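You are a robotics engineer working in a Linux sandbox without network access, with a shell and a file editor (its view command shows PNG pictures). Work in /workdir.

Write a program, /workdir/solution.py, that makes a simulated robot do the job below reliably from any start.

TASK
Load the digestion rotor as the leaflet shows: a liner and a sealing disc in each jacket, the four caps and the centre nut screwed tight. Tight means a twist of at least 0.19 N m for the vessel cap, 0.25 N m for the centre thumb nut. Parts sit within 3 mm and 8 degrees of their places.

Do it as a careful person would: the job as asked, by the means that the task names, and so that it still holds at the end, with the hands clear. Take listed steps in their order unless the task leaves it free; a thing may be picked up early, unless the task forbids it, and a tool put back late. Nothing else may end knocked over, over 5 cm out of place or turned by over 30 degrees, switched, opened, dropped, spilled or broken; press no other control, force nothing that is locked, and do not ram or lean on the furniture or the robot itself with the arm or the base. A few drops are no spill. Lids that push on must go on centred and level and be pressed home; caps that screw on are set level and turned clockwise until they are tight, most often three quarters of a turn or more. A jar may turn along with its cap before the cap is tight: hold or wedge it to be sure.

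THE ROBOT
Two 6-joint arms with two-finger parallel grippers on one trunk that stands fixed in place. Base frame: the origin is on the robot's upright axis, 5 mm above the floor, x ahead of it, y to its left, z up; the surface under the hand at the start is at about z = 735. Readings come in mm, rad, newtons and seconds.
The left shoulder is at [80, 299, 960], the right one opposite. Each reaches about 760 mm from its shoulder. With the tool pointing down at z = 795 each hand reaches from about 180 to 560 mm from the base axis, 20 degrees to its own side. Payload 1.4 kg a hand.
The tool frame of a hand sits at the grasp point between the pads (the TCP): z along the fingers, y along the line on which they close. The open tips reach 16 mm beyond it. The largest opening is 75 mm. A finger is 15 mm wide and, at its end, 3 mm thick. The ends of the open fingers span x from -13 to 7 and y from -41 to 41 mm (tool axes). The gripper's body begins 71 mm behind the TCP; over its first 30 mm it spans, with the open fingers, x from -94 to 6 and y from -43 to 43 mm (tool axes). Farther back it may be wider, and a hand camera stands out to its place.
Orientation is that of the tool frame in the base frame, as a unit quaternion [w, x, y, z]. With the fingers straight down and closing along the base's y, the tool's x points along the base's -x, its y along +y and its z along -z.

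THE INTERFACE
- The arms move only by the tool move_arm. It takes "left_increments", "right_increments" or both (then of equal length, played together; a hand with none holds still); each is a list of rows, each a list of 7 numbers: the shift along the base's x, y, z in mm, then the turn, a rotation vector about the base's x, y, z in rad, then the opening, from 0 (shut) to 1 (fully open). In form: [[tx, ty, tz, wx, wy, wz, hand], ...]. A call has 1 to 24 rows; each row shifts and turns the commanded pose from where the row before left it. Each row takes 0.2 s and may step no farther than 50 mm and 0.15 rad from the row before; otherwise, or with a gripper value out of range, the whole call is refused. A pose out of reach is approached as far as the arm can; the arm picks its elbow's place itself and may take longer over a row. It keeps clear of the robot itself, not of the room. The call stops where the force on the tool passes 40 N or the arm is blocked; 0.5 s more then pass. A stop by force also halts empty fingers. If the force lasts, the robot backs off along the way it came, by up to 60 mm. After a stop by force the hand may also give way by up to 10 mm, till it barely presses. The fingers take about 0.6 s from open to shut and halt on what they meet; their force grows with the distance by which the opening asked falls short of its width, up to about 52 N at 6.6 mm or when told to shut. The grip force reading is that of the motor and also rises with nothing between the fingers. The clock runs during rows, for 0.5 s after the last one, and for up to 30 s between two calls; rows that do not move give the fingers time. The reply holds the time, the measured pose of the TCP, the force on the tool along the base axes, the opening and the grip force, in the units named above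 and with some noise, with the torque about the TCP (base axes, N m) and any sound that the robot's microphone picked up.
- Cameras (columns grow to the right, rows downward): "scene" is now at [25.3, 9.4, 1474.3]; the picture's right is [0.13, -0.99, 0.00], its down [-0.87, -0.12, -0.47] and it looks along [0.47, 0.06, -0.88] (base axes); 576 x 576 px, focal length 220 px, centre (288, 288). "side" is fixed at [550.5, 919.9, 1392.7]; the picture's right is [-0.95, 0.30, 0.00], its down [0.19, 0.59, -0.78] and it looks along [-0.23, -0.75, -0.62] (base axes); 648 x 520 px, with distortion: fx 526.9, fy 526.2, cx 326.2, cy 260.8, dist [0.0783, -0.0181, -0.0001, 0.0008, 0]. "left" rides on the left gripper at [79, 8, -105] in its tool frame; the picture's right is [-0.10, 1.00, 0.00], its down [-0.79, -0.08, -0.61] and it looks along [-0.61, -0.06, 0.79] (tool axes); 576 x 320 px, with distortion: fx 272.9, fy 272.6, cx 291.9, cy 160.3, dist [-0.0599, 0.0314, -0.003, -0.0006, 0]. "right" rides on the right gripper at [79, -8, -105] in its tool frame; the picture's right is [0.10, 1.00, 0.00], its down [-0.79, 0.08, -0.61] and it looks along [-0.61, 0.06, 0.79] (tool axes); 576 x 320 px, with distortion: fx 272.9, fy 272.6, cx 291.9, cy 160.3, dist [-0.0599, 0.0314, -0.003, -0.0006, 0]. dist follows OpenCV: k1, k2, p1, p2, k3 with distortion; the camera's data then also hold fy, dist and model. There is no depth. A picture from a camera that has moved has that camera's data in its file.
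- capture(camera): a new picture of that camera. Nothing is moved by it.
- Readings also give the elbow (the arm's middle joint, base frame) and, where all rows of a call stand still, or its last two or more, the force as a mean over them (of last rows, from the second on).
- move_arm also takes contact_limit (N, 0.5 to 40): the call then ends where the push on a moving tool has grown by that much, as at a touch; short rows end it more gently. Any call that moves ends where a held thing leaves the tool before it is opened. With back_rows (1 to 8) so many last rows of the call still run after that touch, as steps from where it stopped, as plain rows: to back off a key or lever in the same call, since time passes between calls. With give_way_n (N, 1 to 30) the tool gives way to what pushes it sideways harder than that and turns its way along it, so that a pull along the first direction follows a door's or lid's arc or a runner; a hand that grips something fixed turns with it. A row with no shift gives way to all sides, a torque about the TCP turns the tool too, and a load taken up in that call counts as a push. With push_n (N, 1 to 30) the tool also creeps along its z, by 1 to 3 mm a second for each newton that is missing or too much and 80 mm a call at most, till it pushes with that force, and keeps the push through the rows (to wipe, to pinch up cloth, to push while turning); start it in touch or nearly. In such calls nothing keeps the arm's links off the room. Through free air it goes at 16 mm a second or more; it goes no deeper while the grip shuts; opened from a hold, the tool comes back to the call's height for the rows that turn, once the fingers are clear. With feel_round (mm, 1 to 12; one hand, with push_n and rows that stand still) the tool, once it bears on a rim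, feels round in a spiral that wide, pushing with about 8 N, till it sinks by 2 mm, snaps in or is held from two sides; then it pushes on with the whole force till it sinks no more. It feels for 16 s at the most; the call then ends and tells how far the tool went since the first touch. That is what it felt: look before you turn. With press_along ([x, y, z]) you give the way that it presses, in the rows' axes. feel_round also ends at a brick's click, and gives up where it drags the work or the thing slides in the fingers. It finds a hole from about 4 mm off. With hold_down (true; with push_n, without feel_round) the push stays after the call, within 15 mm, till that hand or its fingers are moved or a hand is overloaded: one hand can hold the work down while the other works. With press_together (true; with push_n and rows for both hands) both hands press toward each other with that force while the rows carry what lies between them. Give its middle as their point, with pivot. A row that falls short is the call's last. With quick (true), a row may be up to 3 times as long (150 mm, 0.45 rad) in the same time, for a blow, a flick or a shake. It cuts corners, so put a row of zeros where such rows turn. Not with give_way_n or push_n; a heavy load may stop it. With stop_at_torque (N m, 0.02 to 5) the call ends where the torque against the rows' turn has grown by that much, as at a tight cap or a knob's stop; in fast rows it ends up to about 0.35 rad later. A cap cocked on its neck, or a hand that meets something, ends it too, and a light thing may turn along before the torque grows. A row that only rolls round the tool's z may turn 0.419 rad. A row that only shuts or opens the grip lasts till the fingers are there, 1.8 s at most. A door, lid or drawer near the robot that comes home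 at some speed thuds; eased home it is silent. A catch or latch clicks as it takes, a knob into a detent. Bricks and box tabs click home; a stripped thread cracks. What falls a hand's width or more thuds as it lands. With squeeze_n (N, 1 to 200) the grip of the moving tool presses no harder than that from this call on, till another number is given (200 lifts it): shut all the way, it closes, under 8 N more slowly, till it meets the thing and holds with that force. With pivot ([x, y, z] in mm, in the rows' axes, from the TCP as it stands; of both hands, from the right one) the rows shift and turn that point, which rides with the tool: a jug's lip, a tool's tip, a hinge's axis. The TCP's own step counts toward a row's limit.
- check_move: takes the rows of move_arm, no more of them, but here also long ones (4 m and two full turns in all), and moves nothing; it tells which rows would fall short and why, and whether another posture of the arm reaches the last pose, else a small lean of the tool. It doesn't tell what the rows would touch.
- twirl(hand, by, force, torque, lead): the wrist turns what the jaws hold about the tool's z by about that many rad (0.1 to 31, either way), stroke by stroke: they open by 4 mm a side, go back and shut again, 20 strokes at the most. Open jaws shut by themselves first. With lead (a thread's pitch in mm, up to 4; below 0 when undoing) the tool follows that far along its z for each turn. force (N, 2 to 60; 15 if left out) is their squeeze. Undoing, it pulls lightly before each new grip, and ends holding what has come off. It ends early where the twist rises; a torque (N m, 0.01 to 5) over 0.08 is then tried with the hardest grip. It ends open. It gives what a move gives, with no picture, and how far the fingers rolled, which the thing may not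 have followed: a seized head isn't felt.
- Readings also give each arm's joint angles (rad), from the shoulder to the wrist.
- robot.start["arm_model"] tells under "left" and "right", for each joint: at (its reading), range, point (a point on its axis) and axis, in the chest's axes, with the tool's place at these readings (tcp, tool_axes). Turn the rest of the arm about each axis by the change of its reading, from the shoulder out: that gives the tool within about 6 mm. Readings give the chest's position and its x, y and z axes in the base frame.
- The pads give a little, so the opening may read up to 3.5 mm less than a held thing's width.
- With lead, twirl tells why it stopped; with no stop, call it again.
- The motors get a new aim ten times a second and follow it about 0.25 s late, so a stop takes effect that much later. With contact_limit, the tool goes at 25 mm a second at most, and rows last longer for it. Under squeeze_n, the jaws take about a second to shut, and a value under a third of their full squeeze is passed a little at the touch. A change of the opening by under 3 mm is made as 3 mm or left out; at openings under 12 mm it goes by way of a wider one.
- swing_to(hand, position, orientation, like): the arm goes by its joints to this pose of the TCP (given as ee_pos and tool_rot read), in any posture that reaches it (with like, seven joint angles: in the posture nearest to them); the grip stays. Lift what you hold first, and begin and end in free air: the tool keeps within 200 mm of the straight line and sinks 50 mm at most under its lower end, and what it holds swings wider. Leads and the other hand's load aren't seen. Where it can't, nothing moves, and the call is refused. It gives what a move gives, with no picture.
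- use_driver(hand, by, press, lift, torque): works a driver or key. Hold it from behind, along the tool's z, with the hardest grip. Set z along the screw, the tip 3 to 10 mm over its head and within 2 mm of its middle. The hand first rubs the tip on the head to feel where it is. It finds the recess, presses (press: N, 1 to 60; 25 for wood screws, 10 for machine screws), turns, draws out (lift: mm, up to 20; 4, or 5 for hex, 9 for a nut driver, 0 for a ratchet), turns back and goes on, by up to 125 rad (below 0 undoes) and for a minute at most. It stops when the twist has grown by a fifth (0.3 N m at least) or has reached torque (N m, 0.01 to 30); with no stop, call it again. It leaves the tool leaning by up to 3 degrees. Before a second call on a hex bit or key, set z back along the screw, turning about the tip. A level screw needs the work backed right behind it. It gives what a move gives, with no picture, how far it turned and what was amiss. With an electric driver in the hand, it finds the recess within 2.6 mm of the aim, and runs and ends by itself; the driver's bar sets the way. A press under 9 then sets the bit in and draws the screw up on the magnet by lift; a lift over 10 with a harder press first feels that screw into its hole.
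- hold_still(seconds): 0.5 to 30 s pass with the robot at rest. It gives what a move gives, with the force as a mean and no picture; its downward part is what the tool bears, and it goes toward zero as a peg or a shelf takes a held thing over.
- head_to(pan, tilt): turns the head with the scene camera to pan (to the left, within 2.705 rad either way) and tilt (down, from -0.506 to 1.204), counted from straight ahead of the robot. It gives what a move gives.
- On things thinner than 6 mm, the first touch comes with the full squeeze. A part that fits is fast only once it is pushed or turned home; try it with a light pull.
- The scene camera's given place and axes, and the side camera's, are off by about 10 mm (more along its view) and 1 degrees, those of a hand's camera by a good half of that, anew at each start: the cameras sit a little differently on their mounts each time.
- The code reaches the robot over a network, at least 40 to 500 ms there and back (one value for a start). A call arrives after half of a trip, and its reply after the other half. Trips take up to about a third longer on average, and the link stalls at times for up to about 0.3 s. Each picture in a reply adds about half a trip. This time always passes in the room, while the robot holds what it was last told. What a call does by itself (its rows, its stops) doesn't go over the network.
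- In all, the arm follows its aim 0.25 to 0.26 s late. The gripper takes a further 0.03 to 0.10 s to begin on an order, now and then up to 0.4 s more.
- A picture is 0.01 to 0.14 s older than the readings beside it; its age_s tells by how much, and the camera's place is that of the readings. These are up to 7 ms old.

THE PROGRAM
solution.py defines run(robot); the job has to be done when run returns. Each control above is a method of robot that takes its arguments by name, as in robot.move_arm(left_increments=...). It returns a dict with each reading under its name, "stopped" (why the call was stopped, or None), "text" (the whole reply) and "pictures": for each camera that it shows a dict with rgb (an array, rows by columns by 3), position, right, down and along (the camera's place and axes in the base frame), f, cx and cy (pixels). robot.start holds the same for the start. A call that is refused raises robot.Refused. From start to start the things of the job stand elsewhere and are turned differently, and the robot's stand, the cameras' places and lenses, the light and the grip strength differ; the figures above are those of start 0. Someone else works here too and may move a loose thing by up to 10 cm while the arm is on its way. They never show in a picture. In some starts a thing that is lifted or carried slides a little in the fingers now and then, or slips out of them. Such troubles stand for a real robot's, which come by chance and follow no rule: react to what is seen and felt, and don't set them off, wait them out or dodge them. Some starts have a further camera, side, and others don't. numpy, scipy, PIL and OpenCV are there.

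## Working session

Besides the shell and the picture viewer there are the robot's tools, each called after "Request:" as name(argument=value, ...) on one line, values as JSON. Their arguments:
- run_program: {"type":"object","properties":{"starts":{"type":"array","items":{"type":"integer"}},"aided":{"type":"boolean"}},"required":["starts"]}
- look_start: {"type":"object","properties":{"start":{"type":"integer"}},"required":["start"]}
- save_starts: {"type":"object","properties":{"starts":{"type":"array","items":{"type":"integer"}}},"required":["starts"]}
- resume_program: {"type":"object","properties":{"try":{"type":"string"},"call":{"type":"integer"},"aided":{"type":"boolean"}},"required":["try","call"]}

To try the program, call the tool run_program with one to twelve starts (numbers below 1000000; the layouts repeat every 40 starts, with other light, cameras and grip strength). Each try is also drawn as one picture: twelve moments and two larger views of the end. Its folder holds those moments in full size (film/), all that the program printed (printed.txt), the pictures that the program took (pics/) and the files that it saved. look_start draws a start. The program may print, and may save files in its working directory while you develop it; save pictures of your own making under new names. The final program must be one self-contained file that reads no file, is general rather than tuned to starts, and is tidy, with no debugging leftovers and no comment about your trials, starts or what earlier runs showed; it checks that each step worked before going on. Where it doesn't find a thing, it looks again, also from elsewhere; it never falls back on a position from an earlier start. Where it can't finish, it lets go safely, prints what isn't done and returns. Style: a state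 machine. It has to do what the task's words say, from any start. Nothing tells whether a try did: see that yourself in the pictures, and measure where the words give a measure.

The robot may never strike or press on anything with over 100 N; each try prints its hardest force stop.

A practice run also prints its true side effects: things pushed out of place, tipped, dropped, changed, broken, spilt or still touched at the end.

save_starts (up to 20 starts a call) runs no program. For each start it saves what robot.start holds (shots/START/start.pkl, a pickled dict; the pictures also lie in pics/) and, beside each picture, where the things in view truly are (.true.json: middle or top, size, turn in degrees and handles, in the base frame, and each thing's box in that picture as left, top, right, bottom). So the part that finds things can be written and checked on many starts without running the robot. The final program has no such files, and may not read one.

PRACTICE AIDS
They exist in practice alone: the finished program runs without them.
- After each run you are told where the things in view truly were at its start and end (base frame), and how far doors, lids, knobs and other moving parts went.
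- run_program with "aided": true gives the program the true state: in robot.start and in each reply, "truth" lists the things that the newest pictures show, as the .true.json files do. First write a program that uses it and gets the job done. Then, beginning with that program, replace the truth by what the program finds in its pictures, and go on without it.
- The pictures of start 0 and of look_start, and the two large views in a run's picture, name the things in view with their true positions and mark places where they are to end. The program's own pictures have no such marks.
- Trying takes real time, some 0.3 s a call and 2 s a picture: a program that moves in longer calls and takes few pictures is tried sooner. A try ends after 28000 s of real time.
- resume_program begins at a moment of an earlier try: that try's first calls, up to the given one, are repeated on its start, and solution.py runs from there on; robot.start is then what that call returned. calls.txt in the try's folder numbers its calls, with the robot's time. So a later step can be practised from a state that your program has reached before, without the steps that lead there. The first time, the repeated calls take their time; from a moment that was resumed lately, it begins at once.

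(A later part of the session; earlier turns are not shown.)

```bash
cd /workdir && wc -l src/*.py && cat build.sh && cat src/10_geometry.py src/20_belief.py src/30_things.py
```

```text
   208 src/10_geometry.py
   135 src/20_belief.py
   142 src/30_things.py
   282 src/40_view.py
   461 src/50_world.py
   351 src/60_plan.py
   155 src/70_arm.py
   645 src/80_job.py
  2379 total
#!/bin/bash
# [T=dev/test file] ./build.sh [UNTIL expr] [RESUME tuple]
cd /workdir
cat src/*.py > dev/sol.py
( echo "import os; os.environ['OMP_NUM_THREADS']='1'; os.environ['OPENBLAS_NUM_THREADS']='1'"; cat dev/sol.py dev/dbg.py $T; echo "UNTIL='''${1:-False}'''"; echo "RESUME=${2:-None}"; echo "SNAP=True"; cat dev/hook.py ) > solution.py
[ -z "$T" ] && cp solution.py dev/hooked.py
true
"""Load a digestion rotor: jackets, liners, sealing discs, caps, shield and centre nut.

Lengths are in mm and angles in rad. One Kalman filter holds the places of all things together
with the errors of both arms and all cameras; it is fed with the outlines seen in each picture.
A state machine (class Job) surveys the bench, then fetches, seats and checks one part at a time.
"""
import itertools
import math
from collections import Counter, namedtuple

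import cv2
import numpy as np
from scipy import ndimage
from scipy.spatial.transform import Rotation

PI = math.pi
EYE = np.eye(3)
SIDES = ('left', 'right')


# ---------------------------------------------------------------- geometry

def rotm(vector):
    return cv2.Rodrigues(np.asarray(vector, float))[0]


def rotv(matrix):
    return Rotation.from_matrix(matrix).as_rotvec()


def rx(angle):
    c, s = math.cos(angle), math.sin(angle)
    return np.array([[1, 0, 0], [0, c, -s], [0, s, c]])


def ry(angle):
    c, s = math.cos(angle), math.sin(angle)
    return np.array([[c, 0, s], [0, 1, 0], [-s, 0, c]])


def rz(angle):
    c, s = math.cos(angle), math.sin(angle)
    return np.array([[c, -s, 0], [s, c, 0], [0, 0, 1]])


def up(height):
    return np.array([0.0, 0.0, height])


def norm(vector):
    return np.sqrt(np.sum(np.square(vector), axis=-1))


def unit(vector):
    return vector / (norm(vector)[..., None] + 1e-12)


def apart(a, b):
    """Level distance between two points."""
    return math.hypot(a[0] - b[0], a[1] - b[1])


def bearing(vector):
    return math.atan2(vector[1], vector[0])


def wrap(angle, period=2 * PI):
    return (angle + period / 2) % period - period / 2


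def lean(R):
    """Angle between a frame's z axis and the vertical."""
    return math.acos(max(-1.0, min(1.0, R[2, 2])))


def swing(a, b):
    """The least rotation that turns one direction into another."""
    axis = np.cross(a, b)
    return rotm(unit(axis) * math.atan2(norm(axis), a @ b))


def circle(radius, z, count):
    angles = np.arange(count) * 2 * PI / count
    return np.c_[radius * np.cos(angles), radius * np.sin(angles), np.full(count, float(z))]


def grid(*axes):
    return np.stack(np.meshgrid(*axes, indexing='ij'), -1).reshape(-1, len(axes)).astype(float)


def box_points(low, high, step):
    points = grid(*[np.linspace(a, b, math.ceil((b - a) / step) + 1) for a, b in zip(low, high)])
    return points[((points == low) | (points == high)).any(1)]


# ---------------------------------------------------------------- the robot's build

DOWN = np.diag([-1.0, 1.0, -1.0])
ARM_BASE = {'left': np.array([60.0, 300.0, 960.0]), 'right': np.array([60.0, -300.0, 960.0])}
UPPER_ARM, FOREARM, FOREARM_BEND, WRIST_LINK = 264.0, math.hypot(245, 60), math.atan2(60, 245), 74.0
WRIST_TO_TCP = np.array([44.0, 0.0, 166.3])
JOINT_LOW = np.array([-2.58, -1.535, 0.40, -1.535, -1.535, -2.059])
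JOINT_HIGH = np.array([2.58, 2.059, 3.054, 1.535, 1.535, 2.059])
FULL_GAP = 75.0
GRIP_POINT = np.array([1.5, 0.0, 10.5])
BODY_COLUMNS = ((0, 0, 60, 1500), (65, 300, 66, 1010), (65, -300, 66, 1010))     # x, y, radius and top
CHEST_PLATE = (np.array([-150.0, -445.0, 795.0]), np.array([163.0, 445.0, 860.0]))


def tool_axes(yaw, tilt, bank=0.0):
    """Fingers down and closing across the yaw, pointing forward by the tilt and to the left by the bank."""
    return rz(yaw) @ rx(bank) @ ry(-tilt) @ DOWN


def tool_yaw(R):
    return math.atan2(-R[0, 1], R[1, 1])


def link_ends(q):
    """Shoulder, elbow and the two wrist joints, from the arm's base."""
    swing, shoulder, elbow, wrist = q[:4]
    c, s, r, h = math.cos(swing), math.sin(swing), 20.0, 0.0
    points = [(r * c, r * s, h)]
    for length, angle in ((UPPER_ARM, shoulder), (FOREARM, shoulder + elbow - FOREARM_BEND),
                          (WRIST_LINK, shoulder + elbow + wrist)):
        r, h = r + length * math.sin(angle), h + length * math.cos(angle)
        points.append((r * c, r * s, h))
    return np.array(points)


def forward(q):
    """Pose of the TCP from the arm's base."""
    R = rz(q[0]) @ ry(q[1] + q[2] + q[3] - PI) @ rx(q[4]) @ rz(q[5]) @ DOWN
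    return link_ends(q)[3] + R @ WRIST_TO_TCP, R


def inverse(p, R):
    """Joint angles for a pose of the TCP from the arm's base, or None beyond the reach."""
    wrist = p - R @ WRIST_TO_TCP
    swing = bearing(wrist)
    M = rz(-swing) @ R @ DOWN
    pitch = math.atan2(M[0, 2], M[2, 2])
    r = math.hypot(wrist[0], wrist[1]) - 20 + WRIST_LINK * math.sin(pitch)
    h = wrist[2] + WRIST_LINK * math.cos(pitch)
    cosine = (r * r + h * h - UPPER_ARM ** 2 - FOREARM ** 2) / (2 * UPPER_ARM * FOREARM)
    if abs(cosine) > 1:
        return None
    bend = math.acos(cosine)
    shoulder = math.atan2(r, h) - math.atan2(FOREARM * math.sin(bend), UPPER_ARM + FOREARM * cosine)
    elbow = bend + FOREARM_BEND
    return np.array([swing, shoulder, elbow, pitch + PI - shoulder - elbow,
                     -math.asin(max(-1.0, min(1.0, M[1, 2]))), math.atan2(M[1, 0], M[1, 1])])


def jacobian(q):
    """Shift and turn of the TCP for a turn of each joint."""
    p, R = forward(q)
    columns = []
    for step in 1e-5 * np.eye(6):
        p1, R1 = forward(q + step)
        turn = R1 @ R.T
        columns.append(np.r_[p1 - p, turn[2, 1], turn[0, 2], turn[1, 0]] / 1e-5)
    return np.array(columns).T


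def joint_margin(q):
    return -1.0 if q is None else float(min((q - JOINT_LOW).min(), (JOINT_HIGH - q).min()))


def gravity_load(q):
    """Each joint's load from the arm's weight, scaled by how far that joint gives."""
    pitch = q[1] + q[2] + q[3] - PI
    wrist = -(99 + 60 * math.cos(q[4])) * math.sin(pitch)
    elbow = wrist + 2.4 * FOREARM * math.sin(q[1] + q[2] - FOREARM_BEND)
    shoulder = elbow + 3.6 * UPPER_ARM * math.sin(q[1])
    return np.array([0, shoulder, elbow, 4 * wrist, -240 * math.sin(q[4]) * math.cos(pitch), 0]) * 9.81e-3


def finger_points():
    points = []
    for z in np.r_[np.linspace(16, -55, 14), -62, -70]:
        rise = min(1.0, (16 - z) / 71)
        front, thick = -4 - 90 * rise, 3 + 22 * rise
        for x in np.linspace(front, 7, int((7 - front) / 6) + 2):
            points += [(x, 2 * rise, z), (x, thick, z)]
        for y in np.arange(2 * rise + 5, thick - 1, 5):
            points += [(front, y, z), (7, y, z)]
    return np.array(points)


FINGER = finger_points()
GRIPPER_BODY = np.vstack([box_points((-94, -43, -85), (6, 43, -66), 9),
                          box_points((-88, -30, -200), (-14, 30, -85), 15),
                          box_points((-14, -12, -116), (75, 12, -107), 12),
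                          box_points((72, -22, -132), (103, 22, -100), 12),
                          box_points((-80, -95, -200), (-8, 95, -136), 24)])
FINGER_BACK = np.array([(7, 0, 17), (7, 3, 17), (7, 7, -12), (7, 24, -52), (7, 24, -75), (7, 0, -75)], float)
FINGER_INSIDE = np.array([(7, 0, 17), (-6, 0, 17), (-19, 0, 0), (-45, 0, -36), (-90, 0, -60), (7, 0, -75)], float)
FINGER_OUTLINES = (((7, 2.3, 12), (7, 6.6, -12), 1), ((7, 7.4, -14), (7, 21.4, -48), 1),
                   ((-8.2, 0, 12), (-18, 0, 0), -1), ((-20.8, 0, -4), (-33.5, 0, -24), -1))


def hand_points(gap):
    """Points on the surface of the gripper, in the tool frame."""
    finger = FINGER + [0, gap / 2, 0]
    return np.vstack([finger, finger * [1, -1, 1], GRIPPER_BODY])


# ---------------------------------------------------------------- what is believed

class Belief:
    """The joint covariance of all uncertain frames; each frame keeps its own mean."""

    def __init__(self):
        self.cov = np.zeros((0, 0))
        self.members = []

    def enrol(self, member, sigma):
        first = len(self.cov)
        self.cov = np.pad(self.cov, (0, len(sigma)))
        self.cov[first:, first:] = np.diag(np.square(sigma))
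        self.members.append(member)
        return slice(first, first + len(sigma))

    def means(self):
        return [member.mean() for member in self.members]

    def set_means(self, means, change):
        for member, mean in zip(self.members, means):
            member.set_mean(mean, change[member.slot])


class Frame:
    """An uncertain rigid pose within a parent frame."""

    def __init__(self, belief, parent, p, R, sigma):
        self.belief, self.parent, self.p, self.R = belief, parent, np.array(p, float), R
        self.slot = belief.enrol(self, sigma)

    def parent_pose(self):
        return self.parent.pose() if self.parent else (np.zeros(3), EYE)

    def pose(self):
        p, R = self.parent_pose()
        return p + R @ self.p, R @ self.R

    def mean(self):
        return self.p, self.R

    def set_mean(self, mean, change):
        self.p, self.R = mean[0] + change[:3], rotm(change[3:]) @ mean[1]

    def own_motions(self):
        return np.eye(6)

    def motions(self):
        """How the frame shifts at the world's origin and turns with each number of the belief."""
        total = self.parent.motions() if self.parent else np.zeros((6, len(self.belief.cov)))
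        axes, own = self.parent_pose()[1], self.own_motions()
        turn = axes @ own[3:]
        total[:, self.slot] = np.vstack([axes @ own[:3] + np.cross(self.pose()[0], turn.T).T, turn])
        return total

    def loosen(self, sigma, pivot=None):
        """Allow for a shift, and a turn about the pivot, both in the parent's axes."""
        spread = np.diag(np.array(sigma, float))
        if pivot is not None:
            spread[:3, 3:] = np.cross(spread[3:, 3:].T, self.p - pivot).T
        self.belief.cov[self.slot, self.slot] += spread @ spread.T

    def put(self, parent, p, R, sigma, pivot=None):
        """Start afresh from a pose within a parent."""
        self.parent, self.p, self.R = parent, np.array(p, float), R
        self.belief.cov[self.slot, :] = 0
        self.belief.cov[:, self.slot] = 0
        self.loosen(sigma, pivot)

    def pose_in(self, other):
        (p, R), (origin, axes) = self.pose(), other.pose()
        return (p - origin) @ axes, axes.T @ R


class Tool(Frame):
    """The true TCP. Each joint is off its reading by an offset, sag, play and a local remainder."""
    SIGMA = np.array([[12, 12, 12, 50, 50, 50], [0, 1.2, 1.5, 2.5, 3, 0],
                      [1.5, .8, .8, 1, 1, 1], [1, 1, 1.2, 2.5, 2.5, 2.5]]) * 1e-3
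    USUAL = np.array([[0, 0, 0, 0, 0, 0], [0, .6, .5, 2, 3.5, 0],
                      [-2.5, -1, -.5, -.5, -1, -.6], [0, 0, 0, 0, 0, 0]]) * 1e-3

    def __init__(self, belief, side, q):
        self.side, self.errors, self.q, self.play, self.gap = side, self.USUAL.copy(), q, np.zeros(6), FULL_GAP
        base = Frame(belief, None, ARM_BASE[side], EYE, [3, 3, 3, .006, .006, .003])
        super().__init__(belief, base, *forward(q), self.SIGMA.ravel())
        self.move(q, self.play)
        self.barred = []    # joint angles that the arm was stopped from reaching

    @staticmethod
    def causes(q, play):
        return np.array([np.ones(6), gravity_load(q), play, np.ones(6)])

    def true_angles(self, q, play):
        return q + (self.errors * self.causes(q, play)).sum(0)

    def move(self, q, play):
        """Take new readings; the local remainder fades as the arm goes elsewhere."""
        kept = math.exp(-norm(q - self.q) / 1.5)
        rest = slice(self.slot.stop - 6, self.slot.stop)
        self.belief.cov[rest, :] *= kept
        self.belief.cov[:, rest] *= kept
        self.belief.cov[rest, rest] += np.diag((1 - kept ** 2) * self.SIGMA[3] ** 2)
        self.q, self.play = q, play
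        self.set_mean(self.errors * [[1], [1], [1], [kept]], np.zeros(24))

    def mean(self):
        return self.errors

    def set_mean(self, mean, change):
        self.errors = mean + change.reshape(4, 6)
        self.p, self.R = forward(self.true_angles(self.q, self.play))

    def own_motions(self):
        joints = jacobian(self.true_angles(self.q, self.play))
        return np.hstack([joints * cause for cause in self.causes(self.q, self.play)])

    def trouble_at(self, q):
        """About how often the arm was stopped on its way to such joint angles."""
        return sum(math.exp(-(norm(q - barred) / 0.3) ** 2) for barred in self.barred)

    def pose_at(self, q):
        """Where the TCP would truly be at these readings."""
        (origin, axes), (p, R) = self.parent_pose(), forward(self.true_angles(q, np.zeros(6)))
        return origin + axes @ p, axes @ R

    def solve(self, p, R):
        """The readings at which the TCP truly has this pose, or None."""
        origin, axes = self.parent_pose()
        angles = inverse((p - origin) @ axes, axes.T @ R)
        if angles is None:
            return None
        q = angles - self.errors[0]
        return q + angles - self.true_angles(q, np.zeros(6))


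# ---------------------------------------------------------------- the things of the job

OTHER, WHITE, OCHRE, RED, BLUE, NAVY, BLACK, STEEL, RED_RIMMED = range(9)
END, WALL, BORE = range(3)
HEX_NORMALS = circle(1, 0, 6)[:3, :2]


class Solid:
    """A round or six-sided prism along z. The bevels are those of its foot, its top and its bore's mouth."""

    def __init__(self, colour, radius, bottom, top, bore=0.0, bevels=(0, 0, 0), six_sided=False, at=(0, 0)):
        self.colour, self.radius, self.bottom, self.top = colour, radius, bottom, top
        self.bore, self.six_sided, self.at = bore, six_sided, np.array([at[0], at[1], 0.0])
        if six_sided:
            outward, slide = np.repeat(circle(1, 0, 6), 6, 0), np.tile(np.linspace(-.45, .45, 6), 6)[:, None]
        else:
            outward, slide = circle(1, 0, 72 if radius > 40 else 28 if radius > 11 else 12), 0
        along = np.cross(up(1), outward)
        rims = [(radius, bottom, 1, -1, bevels[0]), (radius, top, 1, 1, bevels[1])]
        rims += [(bore, bottom, -1, -1, 0), (bore, top, -1, 1, bevels[2])] if bore else []
        self.corners = np.vstack([r * (outward + slide * along) + up(z) for r, z, _, _, _ in rims])
        self.wall_cuts = np.vstack([bevel * out * outward for _, _, out, _, bevel in rims])
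        self.end_cuts = np.repeat([up(bevel * end) for _, _, _, end, bevel in rims], len(outward), 0)
        self.tangents = np.tile(along, (len(rims), 1))

    def crossing(self, eye, rays, radius):
        """Where rays enter and leave the endless prism of this radius."""
        if self.six_sided:
            start, rate = HEX_NORMALS @ eye[:2], rays[:, :2] @ HEX_NORMALS.T + 1e-12
            a, b = (-radius - start) / rate, (radius - start) / rate
            return np.minimum(a, b).max(1), np.maximum(a, b).min(1)
        a, b = rays[:, 0] ** 2 + rays[:, 1] ** 2 + 1e-12, rays[:, :2] @ eye[:2]
        square = b * b - a * (eye[:2] @ eye[:2] - radius ** 2)
        root = np.sqrt(np.maximum(square, 0))
        return np.where(square > 0, (-b - root) / a, np.inf), np.where(square > 0, (root - b) / a, -np.inf)

    def hit(self, eye, rays):
        """Distance along each ray and the face that it meets."""
        eye = eye - self.at
        a, b = (self.bottom - eye[2]) / (rays[:, 2] + 1e-12), (self.top - eye[2]) / (rays[:, 2] + 1e-12)
        near, far = np.minimum(a, b), np.maximum(a, b)
        enter, leave = self.crossing(eye, rays, self.radius)
        distance, face = np.maximum(near, enter), np.where(enter > near, WALL, END)
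        if self.bore:
            bore_enter, bore_leave = self.crossing(eye, rays, self.bore)
            within = (bore_enter < distance) & (distance < bore_leave)
            distance, face = np.where(within, bore_leave, distance), np.where(within, BORE, face)
        return np.where((distance < np.minimum(far, leave)) & (distance > 0), distance, np.inf), face

    def outline(self, eye):
        """Points on the rims and sides as seen from the eye, without and with the bevels, and their tangents."""
        eye = eye - self.at
        facing_wall, facing_end = (((eye - self.corners) * cuts).sum(1) for cuts in (self.wall_cuts, self.end_cuts))
        on_end = (facing_wall * facing_end < 0) & (abs(facing_wall) > abs(facing_end))
        rims = self.corners - np.where(on_end[:, None], self.wall_cuts, self.end_cuts)
        if self.six_sided:
            angles, radius = (np.arange(6) + .5) * PI / 3, self.radius / math.cos(PI / 6)
        else:
            half = math.acos(min(1.0, self.radius / max(1e-6, math.hypot(eye[0], eye[1]))))
            angles, radius = bearing(eye) + np.array([-half, half]), self.radius
        count = int(np.clip((self.top - self.bottom) / 3, 2, 14))
        angle, z = grid(angles, self.bottom + (self.top - self.bottom) * (np.arange(count) + .5) / count).T
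        sides = np.c_[radius * np.cos(angle), radius * np.sin(angle), z]
        return (np.vstack([self.corners, sides]) + self.at, np.vstack([rims, sides]) + self.at,
                np.vstack([self.tangents, np.tile(up(1), (len(z), 1))]))


SOCKETS = np.array([(39.0, 39.0, 0), (-39.0, 39.0, 0), (-39.0, -39.0, 0), (39.0, -39.0, 0)])
ROTOR_SOLIDS = [Solid(WHITE, 88, 3.6, 16, 0, (0, 2, 0)), Solid(WHITE, 10.1, 16, 124.8), Solid(STEEL, 4.5, 124.8, 161.3)] + \
               [Solid(NAVY, 23, 16, 31.8, 17.9, (0, 0, 2), True, socket) for socket in SOCKETS]

# body: the prism that a search looks for; grip and width: where the fingers take the part;
# entry and seat: height of its foot over the bench where it first meets its place, and where it rests;
# lying: how far its axis leans when it lies on its side.
Kind = namedtuple('Kind', 'name count height radius body solids grip width entry seat lying', defaults=(PI / 2,))
ROTOR = Kind('rotor', 1, 162, 88, ROTOR_SOLIDS[0], ROTOR_SOLIDS, 0, 0, 0, 0)
JACKET = Kind('jacket', 4, 80, 20, Solid(OCHRE, 19, 0, 80),
              [Solid(OCHRE, 17.7, 0, 17.8, six_sided=True), Solid(OCHRE, 18.75, 17.8, 80, 14.6, (0, 0, 1.2))],
              70, 36.5, 32, 16)
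LINER = Kind('liner', 4, 72, 17.3, Solid(WHITE, 14.8, 0, 72),
             [Solid(WHITE, 14.55, 0, 62, 11.45, (0.6, 0, 0)), Solid(WHITE, 17.3, 62, 72, 11.45, (0, 0.2, 1.4)),
              Solid(WHITE, 11.5, 0, 4)], 68, 33, 96, 34, 1.52)
DISC = Kind('sealing disc', 4, 18, 16.5, Solid(RED_RIMMED, 16.5, 9.5, 18),
            [Solid(WHITE, 11.3, 0, 9.5, 0, (1.4, 0, 0)), Solid(RED, 16.5, 9.5, 18, 0, (0, 0.6, 0))],
            17, 31.7, 106, 96.5, 0.98)
CAP = Kind('cap', 4, 38, 24.5, Solid(BLUE, 24, 0, 38),
           [Solid(BLUE, 24.35, 0, 38, 18.5, (1.4, 1.9, 0)), Solid(BLUE, 20, 31, 37.9)], 31, 47.5, 114.5, 94)
SHIELD = Kind('shield', 1, 24, 76, Solid(OCHRE, 76, 0, 6),
              [Solid(OCHRE, 76, 0, 6.2, 0, (0, 0.5, 0)), Solid(WHITE, 19.1, 6.2, 24.2, 5.25, (0, 0.7, 0.4))],
              16, 37.2, 162, 125)
NUT = Kind('centre nut', 1, 24, 19, Solid(BLACK, 19, 6, 24),
           [Solid(BLACK, 8, 0, 6), Solid(BLACK, 19, 6, 24, 5.1, (0, 0.6, 0.2))], 15, 36.5, 162, 157)
LEAFLET_ORDER = (JACKET, LINER, DISC, CAP, SHIELD, NUT)


class Thing(Frame):
    """The rotor or a part. Its parent is the bench, the thing that it sits on or the tool that holds it."""

    def __init__(self, belief, kind):
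        super().__init__(belief, None, np.zeros(3), EYE, np.zeros(6))
        self.kind = kind
        self.support = 0.0      # share of its outline that the last picture of it confirmed
        self.seen_in = None     # the last picture that confirmed it
        self.certain = False    # seen too well to be something else
        self.flats_known = False

    def centre(self):
        p, R = self.pose()
        return p + R[:, 2] * self.kind.height / 2

    def bound(self):
        return math.hypot(self.kind.radius, self.kind.height / 2) + 1

    def rides_on(self, base):
        return self is base or isinstance(self.parent, Thing) and self.parent.rides_on(base)

    def upright(self):
        return lean(self.pose()[1]) < 0.3

    def perched(self):
        """Whether a loose part stands on the rotor or on its load."""
        return self.upright() and self.p[2] > 14


def cast(things, eye, rays):
    """For each ray the distance, colour and face of what it meets first."""
    nearest, colour, face = np.full(len(rays), np.inf), np.full(len(rays), OTHER), np.full(len(rays), END)
    for thing in things:
        offset = thing.centre() - eye
        close = np.flatnonzero(offset @ offset - (rays @ offset) ** 2 < thing.bound() ** 2)
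        if not len(close):
            continue
        p, R = thing.pose()
        local_eye, local_rays = (eye - p) @ R, rays[close] @ R
        for solid in thing.kind.solids:
            distance, met = solid.hit(local_eye, local_rays)
            first = distance < nearest[close]
            index = close[first]
            nearest[index], colour[index], face[index] = distance[first], solid.colour, met[first]
    return nearest, colour, face
```

```bash
cd /workdir && cat src/50_world.py
```

```text
# ---------------------------------------------------------------- finding and tracking things

def read_angles(side, reply):
    """Joint readings, sharpened with the finer reading of the TCP's place."""
    joints, sign = reply[side + '_joint angles'], 1 if side == 'left' else -1
    q = np.array([-sign * joints[0], joints[1], joints[3], joints[4], sign * (joints[5] - PI / 2), sign * joints[6]])
    shifts = jacobian(q)[:3]
    error = reply[side + '_ee_pos'] - ARM_BASE[side] - forward(q)[0]
    return q + shifts.T @ np.linalg.solve(shifts @ shifts.T + EYE * 170.0 ** 2, error)


def workspace(step):
    """Points of the bench, in its frame, on which a part may stand."""
    spots = grid(np.arange(110, 860, step), np.arange(-860, 900, step), [0])
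    return spots[np.hypot(spots[:, 0] - ARM_BASE['left'][0], abs(spots[:, 1]) - ARM_BASE['left'][1]) < 810]


def window(middle, reach, step):
    steps = np.arange(-(reach // step), reach // step + 1) * step
    return middle + grid(steps, steps, [0])


def extent(kind, cosine):
    """How far a part reaches from its middle in a direction that has this cosine with its axis."""
    sine = math.sqrt(max(0.0, 1 - cosine ** 2))
    return max((z - kind.height / 2) * cosine + solid.radius * sine for solid in kind.solids for z in (solid.bottom, solid.top))


def leaning_pose(kind, angle, direction, height=0.0):
    """Foot and axes of a part that leans so with its lowest point at the height, from the spot under its middle."""
    R = rz(direction) @ ry(angle)
    return up(height + extent(kind, -R[2, 2])) - R[:, 2] * kind.height / 2, R


def resting_pose(kind, R):
    """The pose that a part settles in when it is let go with these axes."""
    angle = min((0, kind.lying, PI), key=lambda angle: abs(angle - lean(R)))
    return leaning_pose(kind, angle, bearing(R[:, 2 if angle == kind.lying else 0]))


def end_for_end(kind, p, R):
    return p + R[:, 2] * kind.height, R @ rx(PI)


def trial_poses(kind, stance):
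    """The poses to try for a part that stands upright, has fallen over, or is propped up by something else."""
    directions = np.arange(24) * PI / 12
    if stance == STANDING:
        choices = []
    elif kind is SHIELD:
        choices = [(0, 0, 120), *grid(np.arange(1, 4) * 0.35, directions[::2], (5, 120))]
    elif stance == FALLEN:
        choices = [(PI, 0, 0), (PI, PI / 6, 0), *grid([kind.lying], directions, [0])]
    else:
        choices = grid(np.arange(1, 8) * PI / 8, directions[::2], [4])
    return [leaning_pose(kind, *choice) for choice in [(0, 0, 10 * (stance == PROPPED)), *choices]]


STANDING, FALLEN, PROPPED = range(3)
Fit = namedtuple('Fit', 'support count means cov')


class World:
    """Where everything is, as far as the pictures have shown."""
    SOCKET_RIMS = np.vstack([np.vstack([circle(20.6, 32, 6), circle(23.8, 32, 6) @ rz(PI / 6)]) + socket
                             for socket in SOCKETS])

    def __init__(self, start):
        self.belief = belief = Belief()
        self.bench = Frame(belief, None, up(738), EYE, [0, 0, 10, 0, 0, 0])
        self.head = Frame(belief, None, np.zeros(3), EYE, np.zeros(6))
        self.tools = {side: Tool(belief, side, read_angles(side, start)) for side in SIDES}
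        self.cameras = {'scene': Frame(belief, self.head, np.zeros(3), EYE, [10, 10, 16, .02, .02, .02])}
        for side, tool in self.tools.items():
            (p, R), (eye, axes) = forward(tool.q), picture_pose(start['pictures'][side])
            self.cameras[side] = Frame(belief, tool, (eye - ARM_BASE[side] - p) @ R, R.T @ axes, [7, 6, 8, .012, .012, .012])
        self.rotor = Thing(belief, ROTOR)
        self.parts = []
        self.mounts_known = set()
        self.clutter = None
        self.bench_edges = None
        self.spots = workspace(2.7)     # where a part may be
        self.falls = {}                 # for the name of a kind, where a part of it may last have fallen
        self.dismissed = []             # kinds and places of finds that a closer look did not bear out

    def located(self):
        return [thing for thing in [self.rotor] + self.parts if thing.parent]

    def loose(self, kind):
        return [part for part in self.parts if part.parent is self.bench and part.kind is kind]

    def missing(self):
        """The kinds of which not all parts are located."""
        return [kind for kind in (SHIELD, JACKET, CAP, DISC, LINER, NUT)
                if sum(part.kind is kind for part in self.located()) < kind.count]

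    def spare(self, kind):
        """A part of this kind that is not located."""
        for part in self.parts:
            if part.kind is kind and not part.parent:
                return part
        self.parts.append(Thing(self.belief, kind))
        return self.parts[-1]

    def view(self, name, picture):
        if name == 'scene':
            self.head.p, self.head.R = picture_pose(picture)
        return View(picture, self.cameras[name], list(self.tools.values()), self.bench.p[2])

    def observe(self, name, picture):
        """Confirm and sharpen the places of the things in a picture, and forget those that are gone."""
        view, rotor, tool = self.view(name, picture), self.rotor, self.tools.get(name)
        if tool and tool.gap > 30 and all(part.parent is not tool for part in self.parts):
            self.fit_fingers(view)
        if rotor.parent is None or self.in_view(view, rotor) and self.confirm(view, rotor) is False:
            self.find_rotor(view)
        if tool and rotor.seen_in is view and not rotor.flats_known and all(part.parent is not rotor for part in self.parts):
            self.find_socket_flats(view)
        for part in sorted(self.parts, key=lambda part: norm(part.centre() - view.eye)):
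            if part.parent in (self.bench, rotor, view.camera.parent) and self.in_view(view, part):
                there = self.confirm(view, part)
                if part.parent is self.bench and (there is False and self.gone(view, part) or self.doubled(part)):
                    part.parent = None
        return view

    def find_bench(self, view):
        """Find the bench top's four edges. Where the robot hides it, it may go on a little."""
        xs, ys, middle = np.arange(60, 1100, 4), np.arange(-960, 961, 4), self.rotor.p if self.rotor.parent else [520, 0, 0]
        cells = grid(xs, ys, [0]).reshape(len(xs), len(ys), 3)
        pixels = view.project(cells + self.bench.p)
        colours = view.sample(cv2.GaussianBlur(view.rgb, (0, 0), 1.2), pixels) + 6
        light, blueness = np.log(colours[..., 1]), np.log(colours[..., 2] / colours[..., 0])
        visible = ndimage.binary_erosion(view.sample(view.hidden, pixels, 1.0) < 0.5, iterations=4)
        plain = (abs(light - 4.75) < 0.35) & (abs(blueness - 0.2) < 0.1) & (ndimage.morphological_gradient(light, 5) < 0.13)
        plain = ndimage.binary_opening(plain, iterations=3)[visible]

        def plain_shares(angle):
            """The share of plain bench top in each strip, for strips across and along a direction."""
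            strips = np.clip(np.rint((cells[visible] - middle) @ rz(angle) / 4).astype(int) + 250, 0, 500).T
            bands = abs(strips[1] - 250) < 110, abs(strips[0] - 265) < 60
            return np.array([(np.bincount(strip[band], plain[band], 501) + 2) / (np.bincount(strip[band], None, 501) + 4)
                             for strip, band in zip(strips, bands)])

        angle = max(np.arange(-25, 26) * PI / 180, key=lambda angle: np.square(np.diff(plain_shares(angle))).sum())
        bare = plain_shares(angle) < [[0.2], [0.07]]
        bare[0, 210:291], bare[1, 125:376], bare[:, [0, -1]] = False, False, True
        self.bench_edges = middle, rz(angle), -4 * bare[:, 250::-1].argmax(1) - 6, 4 * bare[:, 250:].argmax(1) + 6
        hidden = view.sample(view.hidden, view.project(self.spots + self.bench.p), 1.0) > 0.5
        self.spots = self.spots[self.from_edge(self.spots) > np.where(hidden, -100, -10)]

    def from_edge(self, points):
        middle, axes, low, high = self.bench_edges
        local = ((points - middle) @ axes)[:, :2]
        return np.minimum(local - low, high - local).min(1)

    def plainly_shown(self, view, points):
        """Whether the view would show a part at each of these points."""
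        pixels = view.project(points[:, None] + circle(15, 0, 6))
        return (view.sample(view.mask_of(self.located(), 1), pixels, 1.0) < 0.5).all(1) & self.near_enough(view, points)

    def near_enough(self, view, points):
        return (view.mm_per_pixel(points) < 1.7) | (view.camera.parent is self.head)

    def in_view(self, view, thing):
        offset = thing.centre() - view.eye
        return (view.camera.parent is self.head or norm(offset) < 480) and offset @ view.axes[:, 2] > 0.45 * norm(offset)

    def showing(self, view, part):
        """How much of a part's colour the view shows at its place, and how much of that place is visible."""
        body, (p, R) = part.kind.body, part.pose()
        points = np.vstack([circle(0.7 * body.radius, z, 8) for z in np.linspace(body.bottom, body.top, 5)]) @ R.T + p
        nearer = [thing for thing in self.located()
                  if thing is not part and norm(thing.centre() - view.eye) < norm(part.centre() - view.eye)]
        return view.shows(body.colour, points, view.mask_of(nearer, 2))

    def gone(self, view, part):
        filled, visible = self.showing(view, part)
        return visible > 0.5 and filled < 0.2

    def dismissals(self, kind, place):
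        return sum(other is kind and apart(spot, place) < 25 for other, spot in self.dismissed)

    def doubled(self, part):
        return any(other is not part and other.kind is part.kind and norm(other.centre() - part.centre()) < part.kind.radius
                   for other in self.located())

    def doubt(self, view, thing):
        """Uncertainty in mm of a thing's place across the line of sight."""
        relative, centre = thing.motions() - view.camera.motions(), thing.centre()
        shift = relative[:3] + np.cross(relative[3:].T, centre).T
        across = np.cross(shift.T, unit(centre - view.eye)).T
        return math.sqrt(np.trace(across @ self.belief.cov @ across.T))

    def ends_match(self, view, disc):
        """From 1 if the view shows red where it should in the middle of a sealing disc, to 0 if the disc is turned over."""
        p, R = disc.pose()
        points = np.vstack([circle(5, z, 6) for z in (0, DISC.height)]) @ R.T + p
        pixels, red = view.project(points), cast(self.located(), view.eye, unit(points - view.eye))[1] == RED
        clear = 1 - view.sample(view.covered if disc.parent is view.camera.parent else view.hidden, pixels, 1.0)
        return float(ramp(np.mean(abs(view.sample(view.likeness[RED], pixels) - red) * clear), 0.6, 0.25))

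    def fit(self, view, frame, shift=None, reaches=(6, 4, 2.5, 2)):
        """Fit a thing or the fingers to a view, beginning with a shift. Leaves the belief as it was."""
        belief = self.belief
        prior, change, cov, outline = belief.means(), np.zeros(len(belief.cov)), belief.cov, None
        if shift is not None:
            middle, (p, R) = up((frame.kind.body.bottom + frame.kind.body.top) / 2), frame.pose()
            mark = Outline(view, frame, np.array([middle, middle]), None, None, None)
            mark.found, mark.normals, mark.trust = view.project(p + R @ middle + shift), np.eye(2), np.ones(2)
            for _ in range(2):
                change, _ = mark.correct(prior, change, math.inf)
        for count, reach in enumerate(reaches):
            if count % 2 == 0:
                outline = Outline.of_fingers(view, frame) if isinstance(frame, Tool) else \
                    Outline.of_thing(view, frame, self.located())
            if len(outline.points) < 16:
                break
            outline.search(reach)
            for tolerance in (reach, 0.55 * reach):
                change, cov = outline.correct(prior, change, tolerance)
        support = outline.support() if len(outline.points) >= 16 else 0.0
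        support *= self.ends_match(view, frame) if isinstance(frame, Thing) and frame.kind is DISC else 1
        fitted = Fit(support, len(outline.points), belief.means(), cov)
        self.adopt(view, prior, belief.cov)
        return fitted

    def adopt(self, view, means, cov):
        self.belief.cov = cov
        self.belief.set_means(means, np.zeros(len(cov)))
        view.eye, view.axes = view.camera.pose()

    def accept(self, view, thing, fitted):
        self.adopt(view, fitted.means, fitted.cov)
        thing.support, thing.seen_in = fitted.support, view
        close = view.camera.parent is not self.head and fitted.count > 30
        if thing.upright():
            thing.certain |= fitted.support > (0.68 if close else 0.9)
        else:
            thing.certain |= close and fitted.support > 0.75 and (thing.kind.name in self.falls or self.showing(view, thing)[1] > 0.9)

    def fit_fingers(self, view):
        """Learn how the camera sits on its hand from where it shows the fingers."""
        camera, tool = view.camera, view.camera.parent
        if tool.side not in self.mounts_known:
            outline = Outline.of_fingers(view, tool)
            placed, _, normals = Outline.trace(view, tool, outline.points, outline.tangents)
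            dark = ramp(view.rgb.max(2), 105, 65)
            for step, margin in ((2.5, 7), (0.7, 3)):
                shifts = step * grid(*[np.arange(-8, 9)] * 3)
                pixels = view.project(placed - (shifts @ tool.pose()[1].T)[:, None])
                inward = margin * normals * outline.darker[:, None]
                scores = (view.sample(dark, pixels + inward) - view.sample(dark, pixels - inward)).mean(1)
                camera.p = camera.p + shifts[np.argmax(scores - (norm(shifts) / 200) ** 2)]
                view.eye, view.axes = camera.pose()
        fitted = self.fit(view, tool, reaches=(3, 2) if tool.side in self.mounts_known else (8, 6, 4, 3, 2))
        if fitted.support > 0.6:
            self.adopt(view, fitted.means, fitted.cov)
            self.mounts_known.add(tool.side)
        view.mask_robot()

    def rotor_scores(self, view, spots, yaws):
        """How much it looks as if the rotor, with what it carries, stood on each spot at each yaw."""
        spots = (spots + self.bench.p)[:, None]
        plate, visible = view.shows(WHITE, spots + circle(82, 16, 24), view.hidden)
        plate = plate - view.shows(WHITE, spots + circle(100, 10, 24), view.hidden)[0]
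        marks = [(NAVY, self.SOCKET_RIMS)]
        for kind in (JACKET, CAP):
            cores = [part.p + circle(10, z, 4) for part in self.parts if part.parent is self.rotor and part.kind is kind
                     for z in (0.4 * kind.height, 0.8 * kind.height)]
            marks += [(kind.body.colour, np.vstack(cores))] if cores else []
        scores = [plate + np.mean([view.shows(colour, spots + points @ rz(yaw).T, view.hidden)[0]
                                   for colour, points in marks], 0) for yaw in yaws]
        return np.array(scores).T / 2 * ramp(visible, 0.1, 0.4)[:, None]

    def best_rotor_pose(self, view, spots, yaws):
        scores = self.rotor_scores(view, spots, yaws)
        spot, yaw = np.unravel_index(scores.argmax(), scores.shape)
        return scores.max(), spots[spot], yaws[yaw]

    def rough_shift(self, view, thing, outline):
        """Where a thing seems to be if its place is too unsure for its edges to be found at once."""
        doubt, scale = self.doubt(view, thing), view.mm_per_pixel(thing.centre())
        if thing.parent is not self.bench or doubt < 1.5 * scale:
            return None
        step = max(1.5 * scale, doubt / 7)
        shifts = window(np.zeros(3), min(3.5 * doubt + 4, 80), step)
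        if thing is self.rotor and doubt > 5:
            scores = self.rotor_scores(view, thing.p + shifts, [bearing(thing.R[:, 0])])[:, 0]
        else:
            scores = outline.scan(shifts, step / scale)
        return shifts[np.argmax(scores - 0.01 * (norm(shifts) / doubt) ** 2)]

    def confirm(self, view, thing):
        """Look for a thing at or near its place. True if it is there, False if not, None if the place is hidden."""
        outline = Outline.of_thing(view, thing, self.located())
        if len(outline.points) < 20:
            return None
        if thing.parent is view.camera.parent:
            drift, pivot = np.array([.5, .06, .5, .003, .012, .003]), GRIP_POINT
        else:
            drift, pivot = np.array([.3, .3, 0, 0, 0, .004]) * (thing.parent is self.bench), None
        cov, fits = self.belief.cov, []
        for scale in (1, 20):
            self.belief.cov = cov.copy()
            thing.loosen(scale * drift, pivot)
            fits.append(self.fit(view, thing, self.rough_shift(view, thing, outline),
                                 (6, 4, 2.5, 2) if scale == 1 else (12, 9, 6, 4, 2.5, 2)))
            if fits[0].support > 0.75 or not drift.any():
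                break
        self.belief.cov = cov
        best = fits[-1] if fits[-1].support > max(0.6, fits[0].support + 0.12) else fits[0]
        if best.support > 0.5:
            self.accept(view, thing, best)
        return best.support > 0.5

    def try_poses(self, view, thing, parent, poses, sigma, needed, pivot=None):
        """Fit a thing from several poses, the likeliest first, and keep the best if it has the needed support."""
        belief = self.belief
        former, means, cov = thing.parent, belief.means(), belief.cov

        def fit_from(p, R):
            belief.cov = cov.copy()
            thing.put(parent, p, R, sigma, pivot)
            return self.fit(view, thing, reaches=(9, 6, 4, 3, 2.5, 2)[2 * (view.camera.parent is self.head):])

        def merit(fitted):
            return fitted.support * min(1, fitted.count / 22)

        fits = [fit_from(*pose) for pose in poses]
        best = fits[np.argmax([merit(fitted) - 0.008 * rank for rank, fitted in enumerate(fits)])]
        p, R = best.means[belief.members.index(thing)]
        if parent is self.bench and lean(R) > 0.7 and merit(best) > 0.4:
            slid = [(p + slide * thing.kind.height * R[:, 2], R) for slide in (-0.07, 0.07)]
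            best = max([best] + [fit_from(*pose) for pose in slid + [end_for_end(thing.kind, *pose) for pose in slid]], key=merit)
        if merit(best) < needed:
            thing.parent = former
            self.adopt(view, means, cov)
            return False
        self.accept(view, thing, best)
        return True

    def find_rotor(self, view):
        rotor = self.rotor
        yaw = bearing(rotor.R[:, 0]) if rotor.parent else 0.0
        spots = window(rotor.p, 150, 7) if rotor.parent else workspace(8)
        spots = spots[np.argsort(-self.rotor_scores(view, spots, [yaw])[:, 0])[:40]]
        _, spot, yaw = self.best_rotor_pose(view, spots, yaw + np.arange(-18, 18) * PI / 36)
        score, spot, yaw = self.best_rotor_pose(view, window(spot, 8, 2), yaw + np.arange(-3, 4) * PI / 120)
        if rotor.parent:
            turned = wrap(yaw - bearing(rotor.R[:, 0]), PI / 2)
            nearest = bearing(rotor.R[:, 0]) + turned
            trials = [([nearest], 0.58), ([nearest - PI / 2 * np.sign(turned)], 0.75)]
        else:
            trials = [([yaw, yaw + PI / 2], 0.5)]
        for yaws, needed in trials if score > 0.25 else []:
            if self.try_poses(view, rotor, self.bench, [(spot, rz(yaw)) for yaw in yaws], [30, 30, 0, 0, 0, .2], needed):
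                break

    def find_socket_flats(self, view):
        """The sockets' places repeat with each quarter turn of the rotor, their flats do not."""
        rotor, scores = self.rotor, []
        for _ in range(2):
            rotor.R = rotor.R @ rz(PI / 2)
            outline = Outline.of_thing(view, rotor, self.located())
            rims = (outline.colours == NAVY).any(1)
            outline.search(3)
            scores.append(np.sum((outline.trust * np.exp(-0.5 * (outline.misses() / 0.7) ** 2))[rims]) / (rims.sum() + 30))
        if scores[0] > scores[1]:
            rotor.R = rotor.R @ rz(PI / 2)
        rotor.flats_known = abs(scores[0] - scores[1]) > 0.12

    def find_missing(self, view):
        for stance in (STANDING, FALLEN, PROPPED) if view else ():
            for kind in self.missing():
                wanted = stance != (FALLEN if kind is SHIELD else STANDING if kind.name in self.falls else PROPPED)
                while wanted and kind in self.missing() and self.find_part(view, kind, stance):
                    pass

    def find_part(self, view, kind, stance):
        """Search the view for one more part of a kind."""
        body, from_head, propped = kind.body, view.camera.parent is self.head, stance == PROPPED
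        alike = {BLUE: (BLUE, NAVY), RED_RIMMED: (RED,)}.get(body.colour, (body.colour,))
        mask = view.mask_of([other for other in self.located()
                             if not propped or any(solid.colour in alike for solid in other.kind.solids)], 1)
        level = (body.bottom + body.top) / 2 if stance == STANDING else min(17, kind.height / 2)
        middles = self.spots + self.bench.p + up(level)
        near = self.near_enough(view, middles)
        spots = self.spots[near][view.shows(body.colour, middles[near, None] + circle(0.8 * body.radius, 0, 5), mask)[0] > 0.3]
        taken = [(other.centre(), other.kind.radius + kind.radius - 8) for other in self.located()
                 if other.parent is self.bench and not propped]
        taken += [(place, 20) for _, place in self.dismissed if self.dismissals(kind, place) >= (1 if from_head else 3)]
        for place, radius in taken:
            spots = spots[norm(spots[:, :2] - place[:2]) > radius]
        spots, poses = spots[::len(spots) // 6000 + 1], trial_poses(kind, stance)
        sights = spots + self.bench.p + up(level) - view.eye
        slants = propped * sights / sights[:, 2:] * [1, 1, 0]
        feet = [spots + foot + slants * (foot[2] + R[2, 2] * kind.height / 2 - level) for foot, R in poses]
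        scores = np.array([view.match(kind, self.bench.p + places, R[:, 2], mask) for places, (_, R) in zip(feet, poses)]).T
        sigma = [20, 20, 20, .3, .3, .3] if propped else [20, 20, .2, .003, .003, .3]
        remote = norm((spots - self.falls.get(kind.name, spots))[:, :2]) / 800
        for _ in range(8):
            if not scores.size or scores.max() < 0.25:
                break
            likeliest = np.argmax(np.where(scores.max(1) < 0.25, -math.inf, scores.max(1) - remote))
            here = np.flatnonzero(norm(spots - spots[likeliest]) < kind.radius + 15)
            local = scores[here]
            ranked = [0] + [k for k in np.argsort(-local.max(0))[:5 + 5 * propped] if k and local[:, k].max() > local.max() - 0.15]
            guesses = [(feet[k][here[local[:, k].argmax()]], poses[k][1]) for k in ranked]
            part = self.spare(kind)
            part.flats_known = part.certain = False
            needed = 0.68 + 0.08 * propped + 0.3 * max(0.0, 0.6 - local.max())
            if self.try_poses(view, part, self.bench, guesses, sigma, needed) and not self.doubled(part):
                return True
            scores[here], part.parent = 0, None
        return False

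    def find_ends(self, view, part):
        """Turn a loose part end for end if a close view bears out more of its outline so. True if it is turned."""
        belief, pose, fits = self.belief, part.mean(), []
        cov, lying = belief.cov, abs(part.R[2, 2]) < 0.7
        for (p, R), step in itertools.product((pose, end_for_end(part.kind, *pose)), (-1, 0, 1)):
            part.p, part.R = (p + 0.06 * step * part.kind.height * R[:, 2], R) if lying else (p, R @ rz(step * PI / 9))
            belief.cov = cov.copy()
            part.loosen([3, 3, 0, 0, 0, .05], part.centre() - self.bench.p)
            fits.append(self.fit(view, part))
        (part.p, part.R), belief.cov = pose, cov
        best = np.argmax([fitted.count * (fitted.support - 0.75) - 2 * (rank > 2) for rank, fitted in enumerate(fits)])
        if best > 2:
            self.accept(view, part, fits[best])
        return best > 2

    def find_held(self, view, part):
        """Find a part in the fingers, where it may have slid or swung. False if it is not seen where it should be."""
        if part.seen_in is view or len(Outline.of_thing(view, part, self.located()).points) < 22:
            return True
        down = -part.parent.pose()[1][2]
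        poses = [(GRIP_POINT + ry(angle) @ (part.p - GRIP_POINT) + slide * down, ry(angle) @ part.R)
                 for angle in sorted(np.arange(-4, 5) * 0.2, key=abs) for slide in (0, 8)]
        return self.try_poses(view, part, part.parent, poses, [6, .4, 6, .02, .15, .02], 0.6, GRIP_POINT)

    def find_seated(self, view, part, base, foot, R):
        """Find a part in its seat or caught above it."""
        heights = np.arange(0, part.kind.entry - part.kind.seat + 8, 5)
        return self.try_poses(view, part, base, [(foot + up(height), R) for height in heights], [.7, .7, 4, .06, .06, .05], 0.55)

    def find_flats(self, view, jacket):
        """Find how a jacket's six-sided foot is turned about its axis, if the view shows its lower edge."""
        R, scores, angles = jacket.R, [], np.arange(30) * PI / 90
        for angle in angles:
            jacket.R = R @ rz(angle)
            outline = Outline.of_thing(view, jacket, self.located())
            if np.sum(outline.points[:, 2] < 1) < 8:
                break
            outline.search(2)
            scores.append(np.mean((outline.trust * np.exp(-0.5 * (outline.misses() / 0.7) ** 2))[outline.points[:, 2] < 19]))
        jacket.R = R
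        if len(scores) == len(angles) and max(scores) > 0.3:
            jacket.R = R @ rz(angles[np.argmax(ndimage.gaussian_filter1d(scores, 1.5, mode='wrap'))])
            jacket.flats_known = True
```

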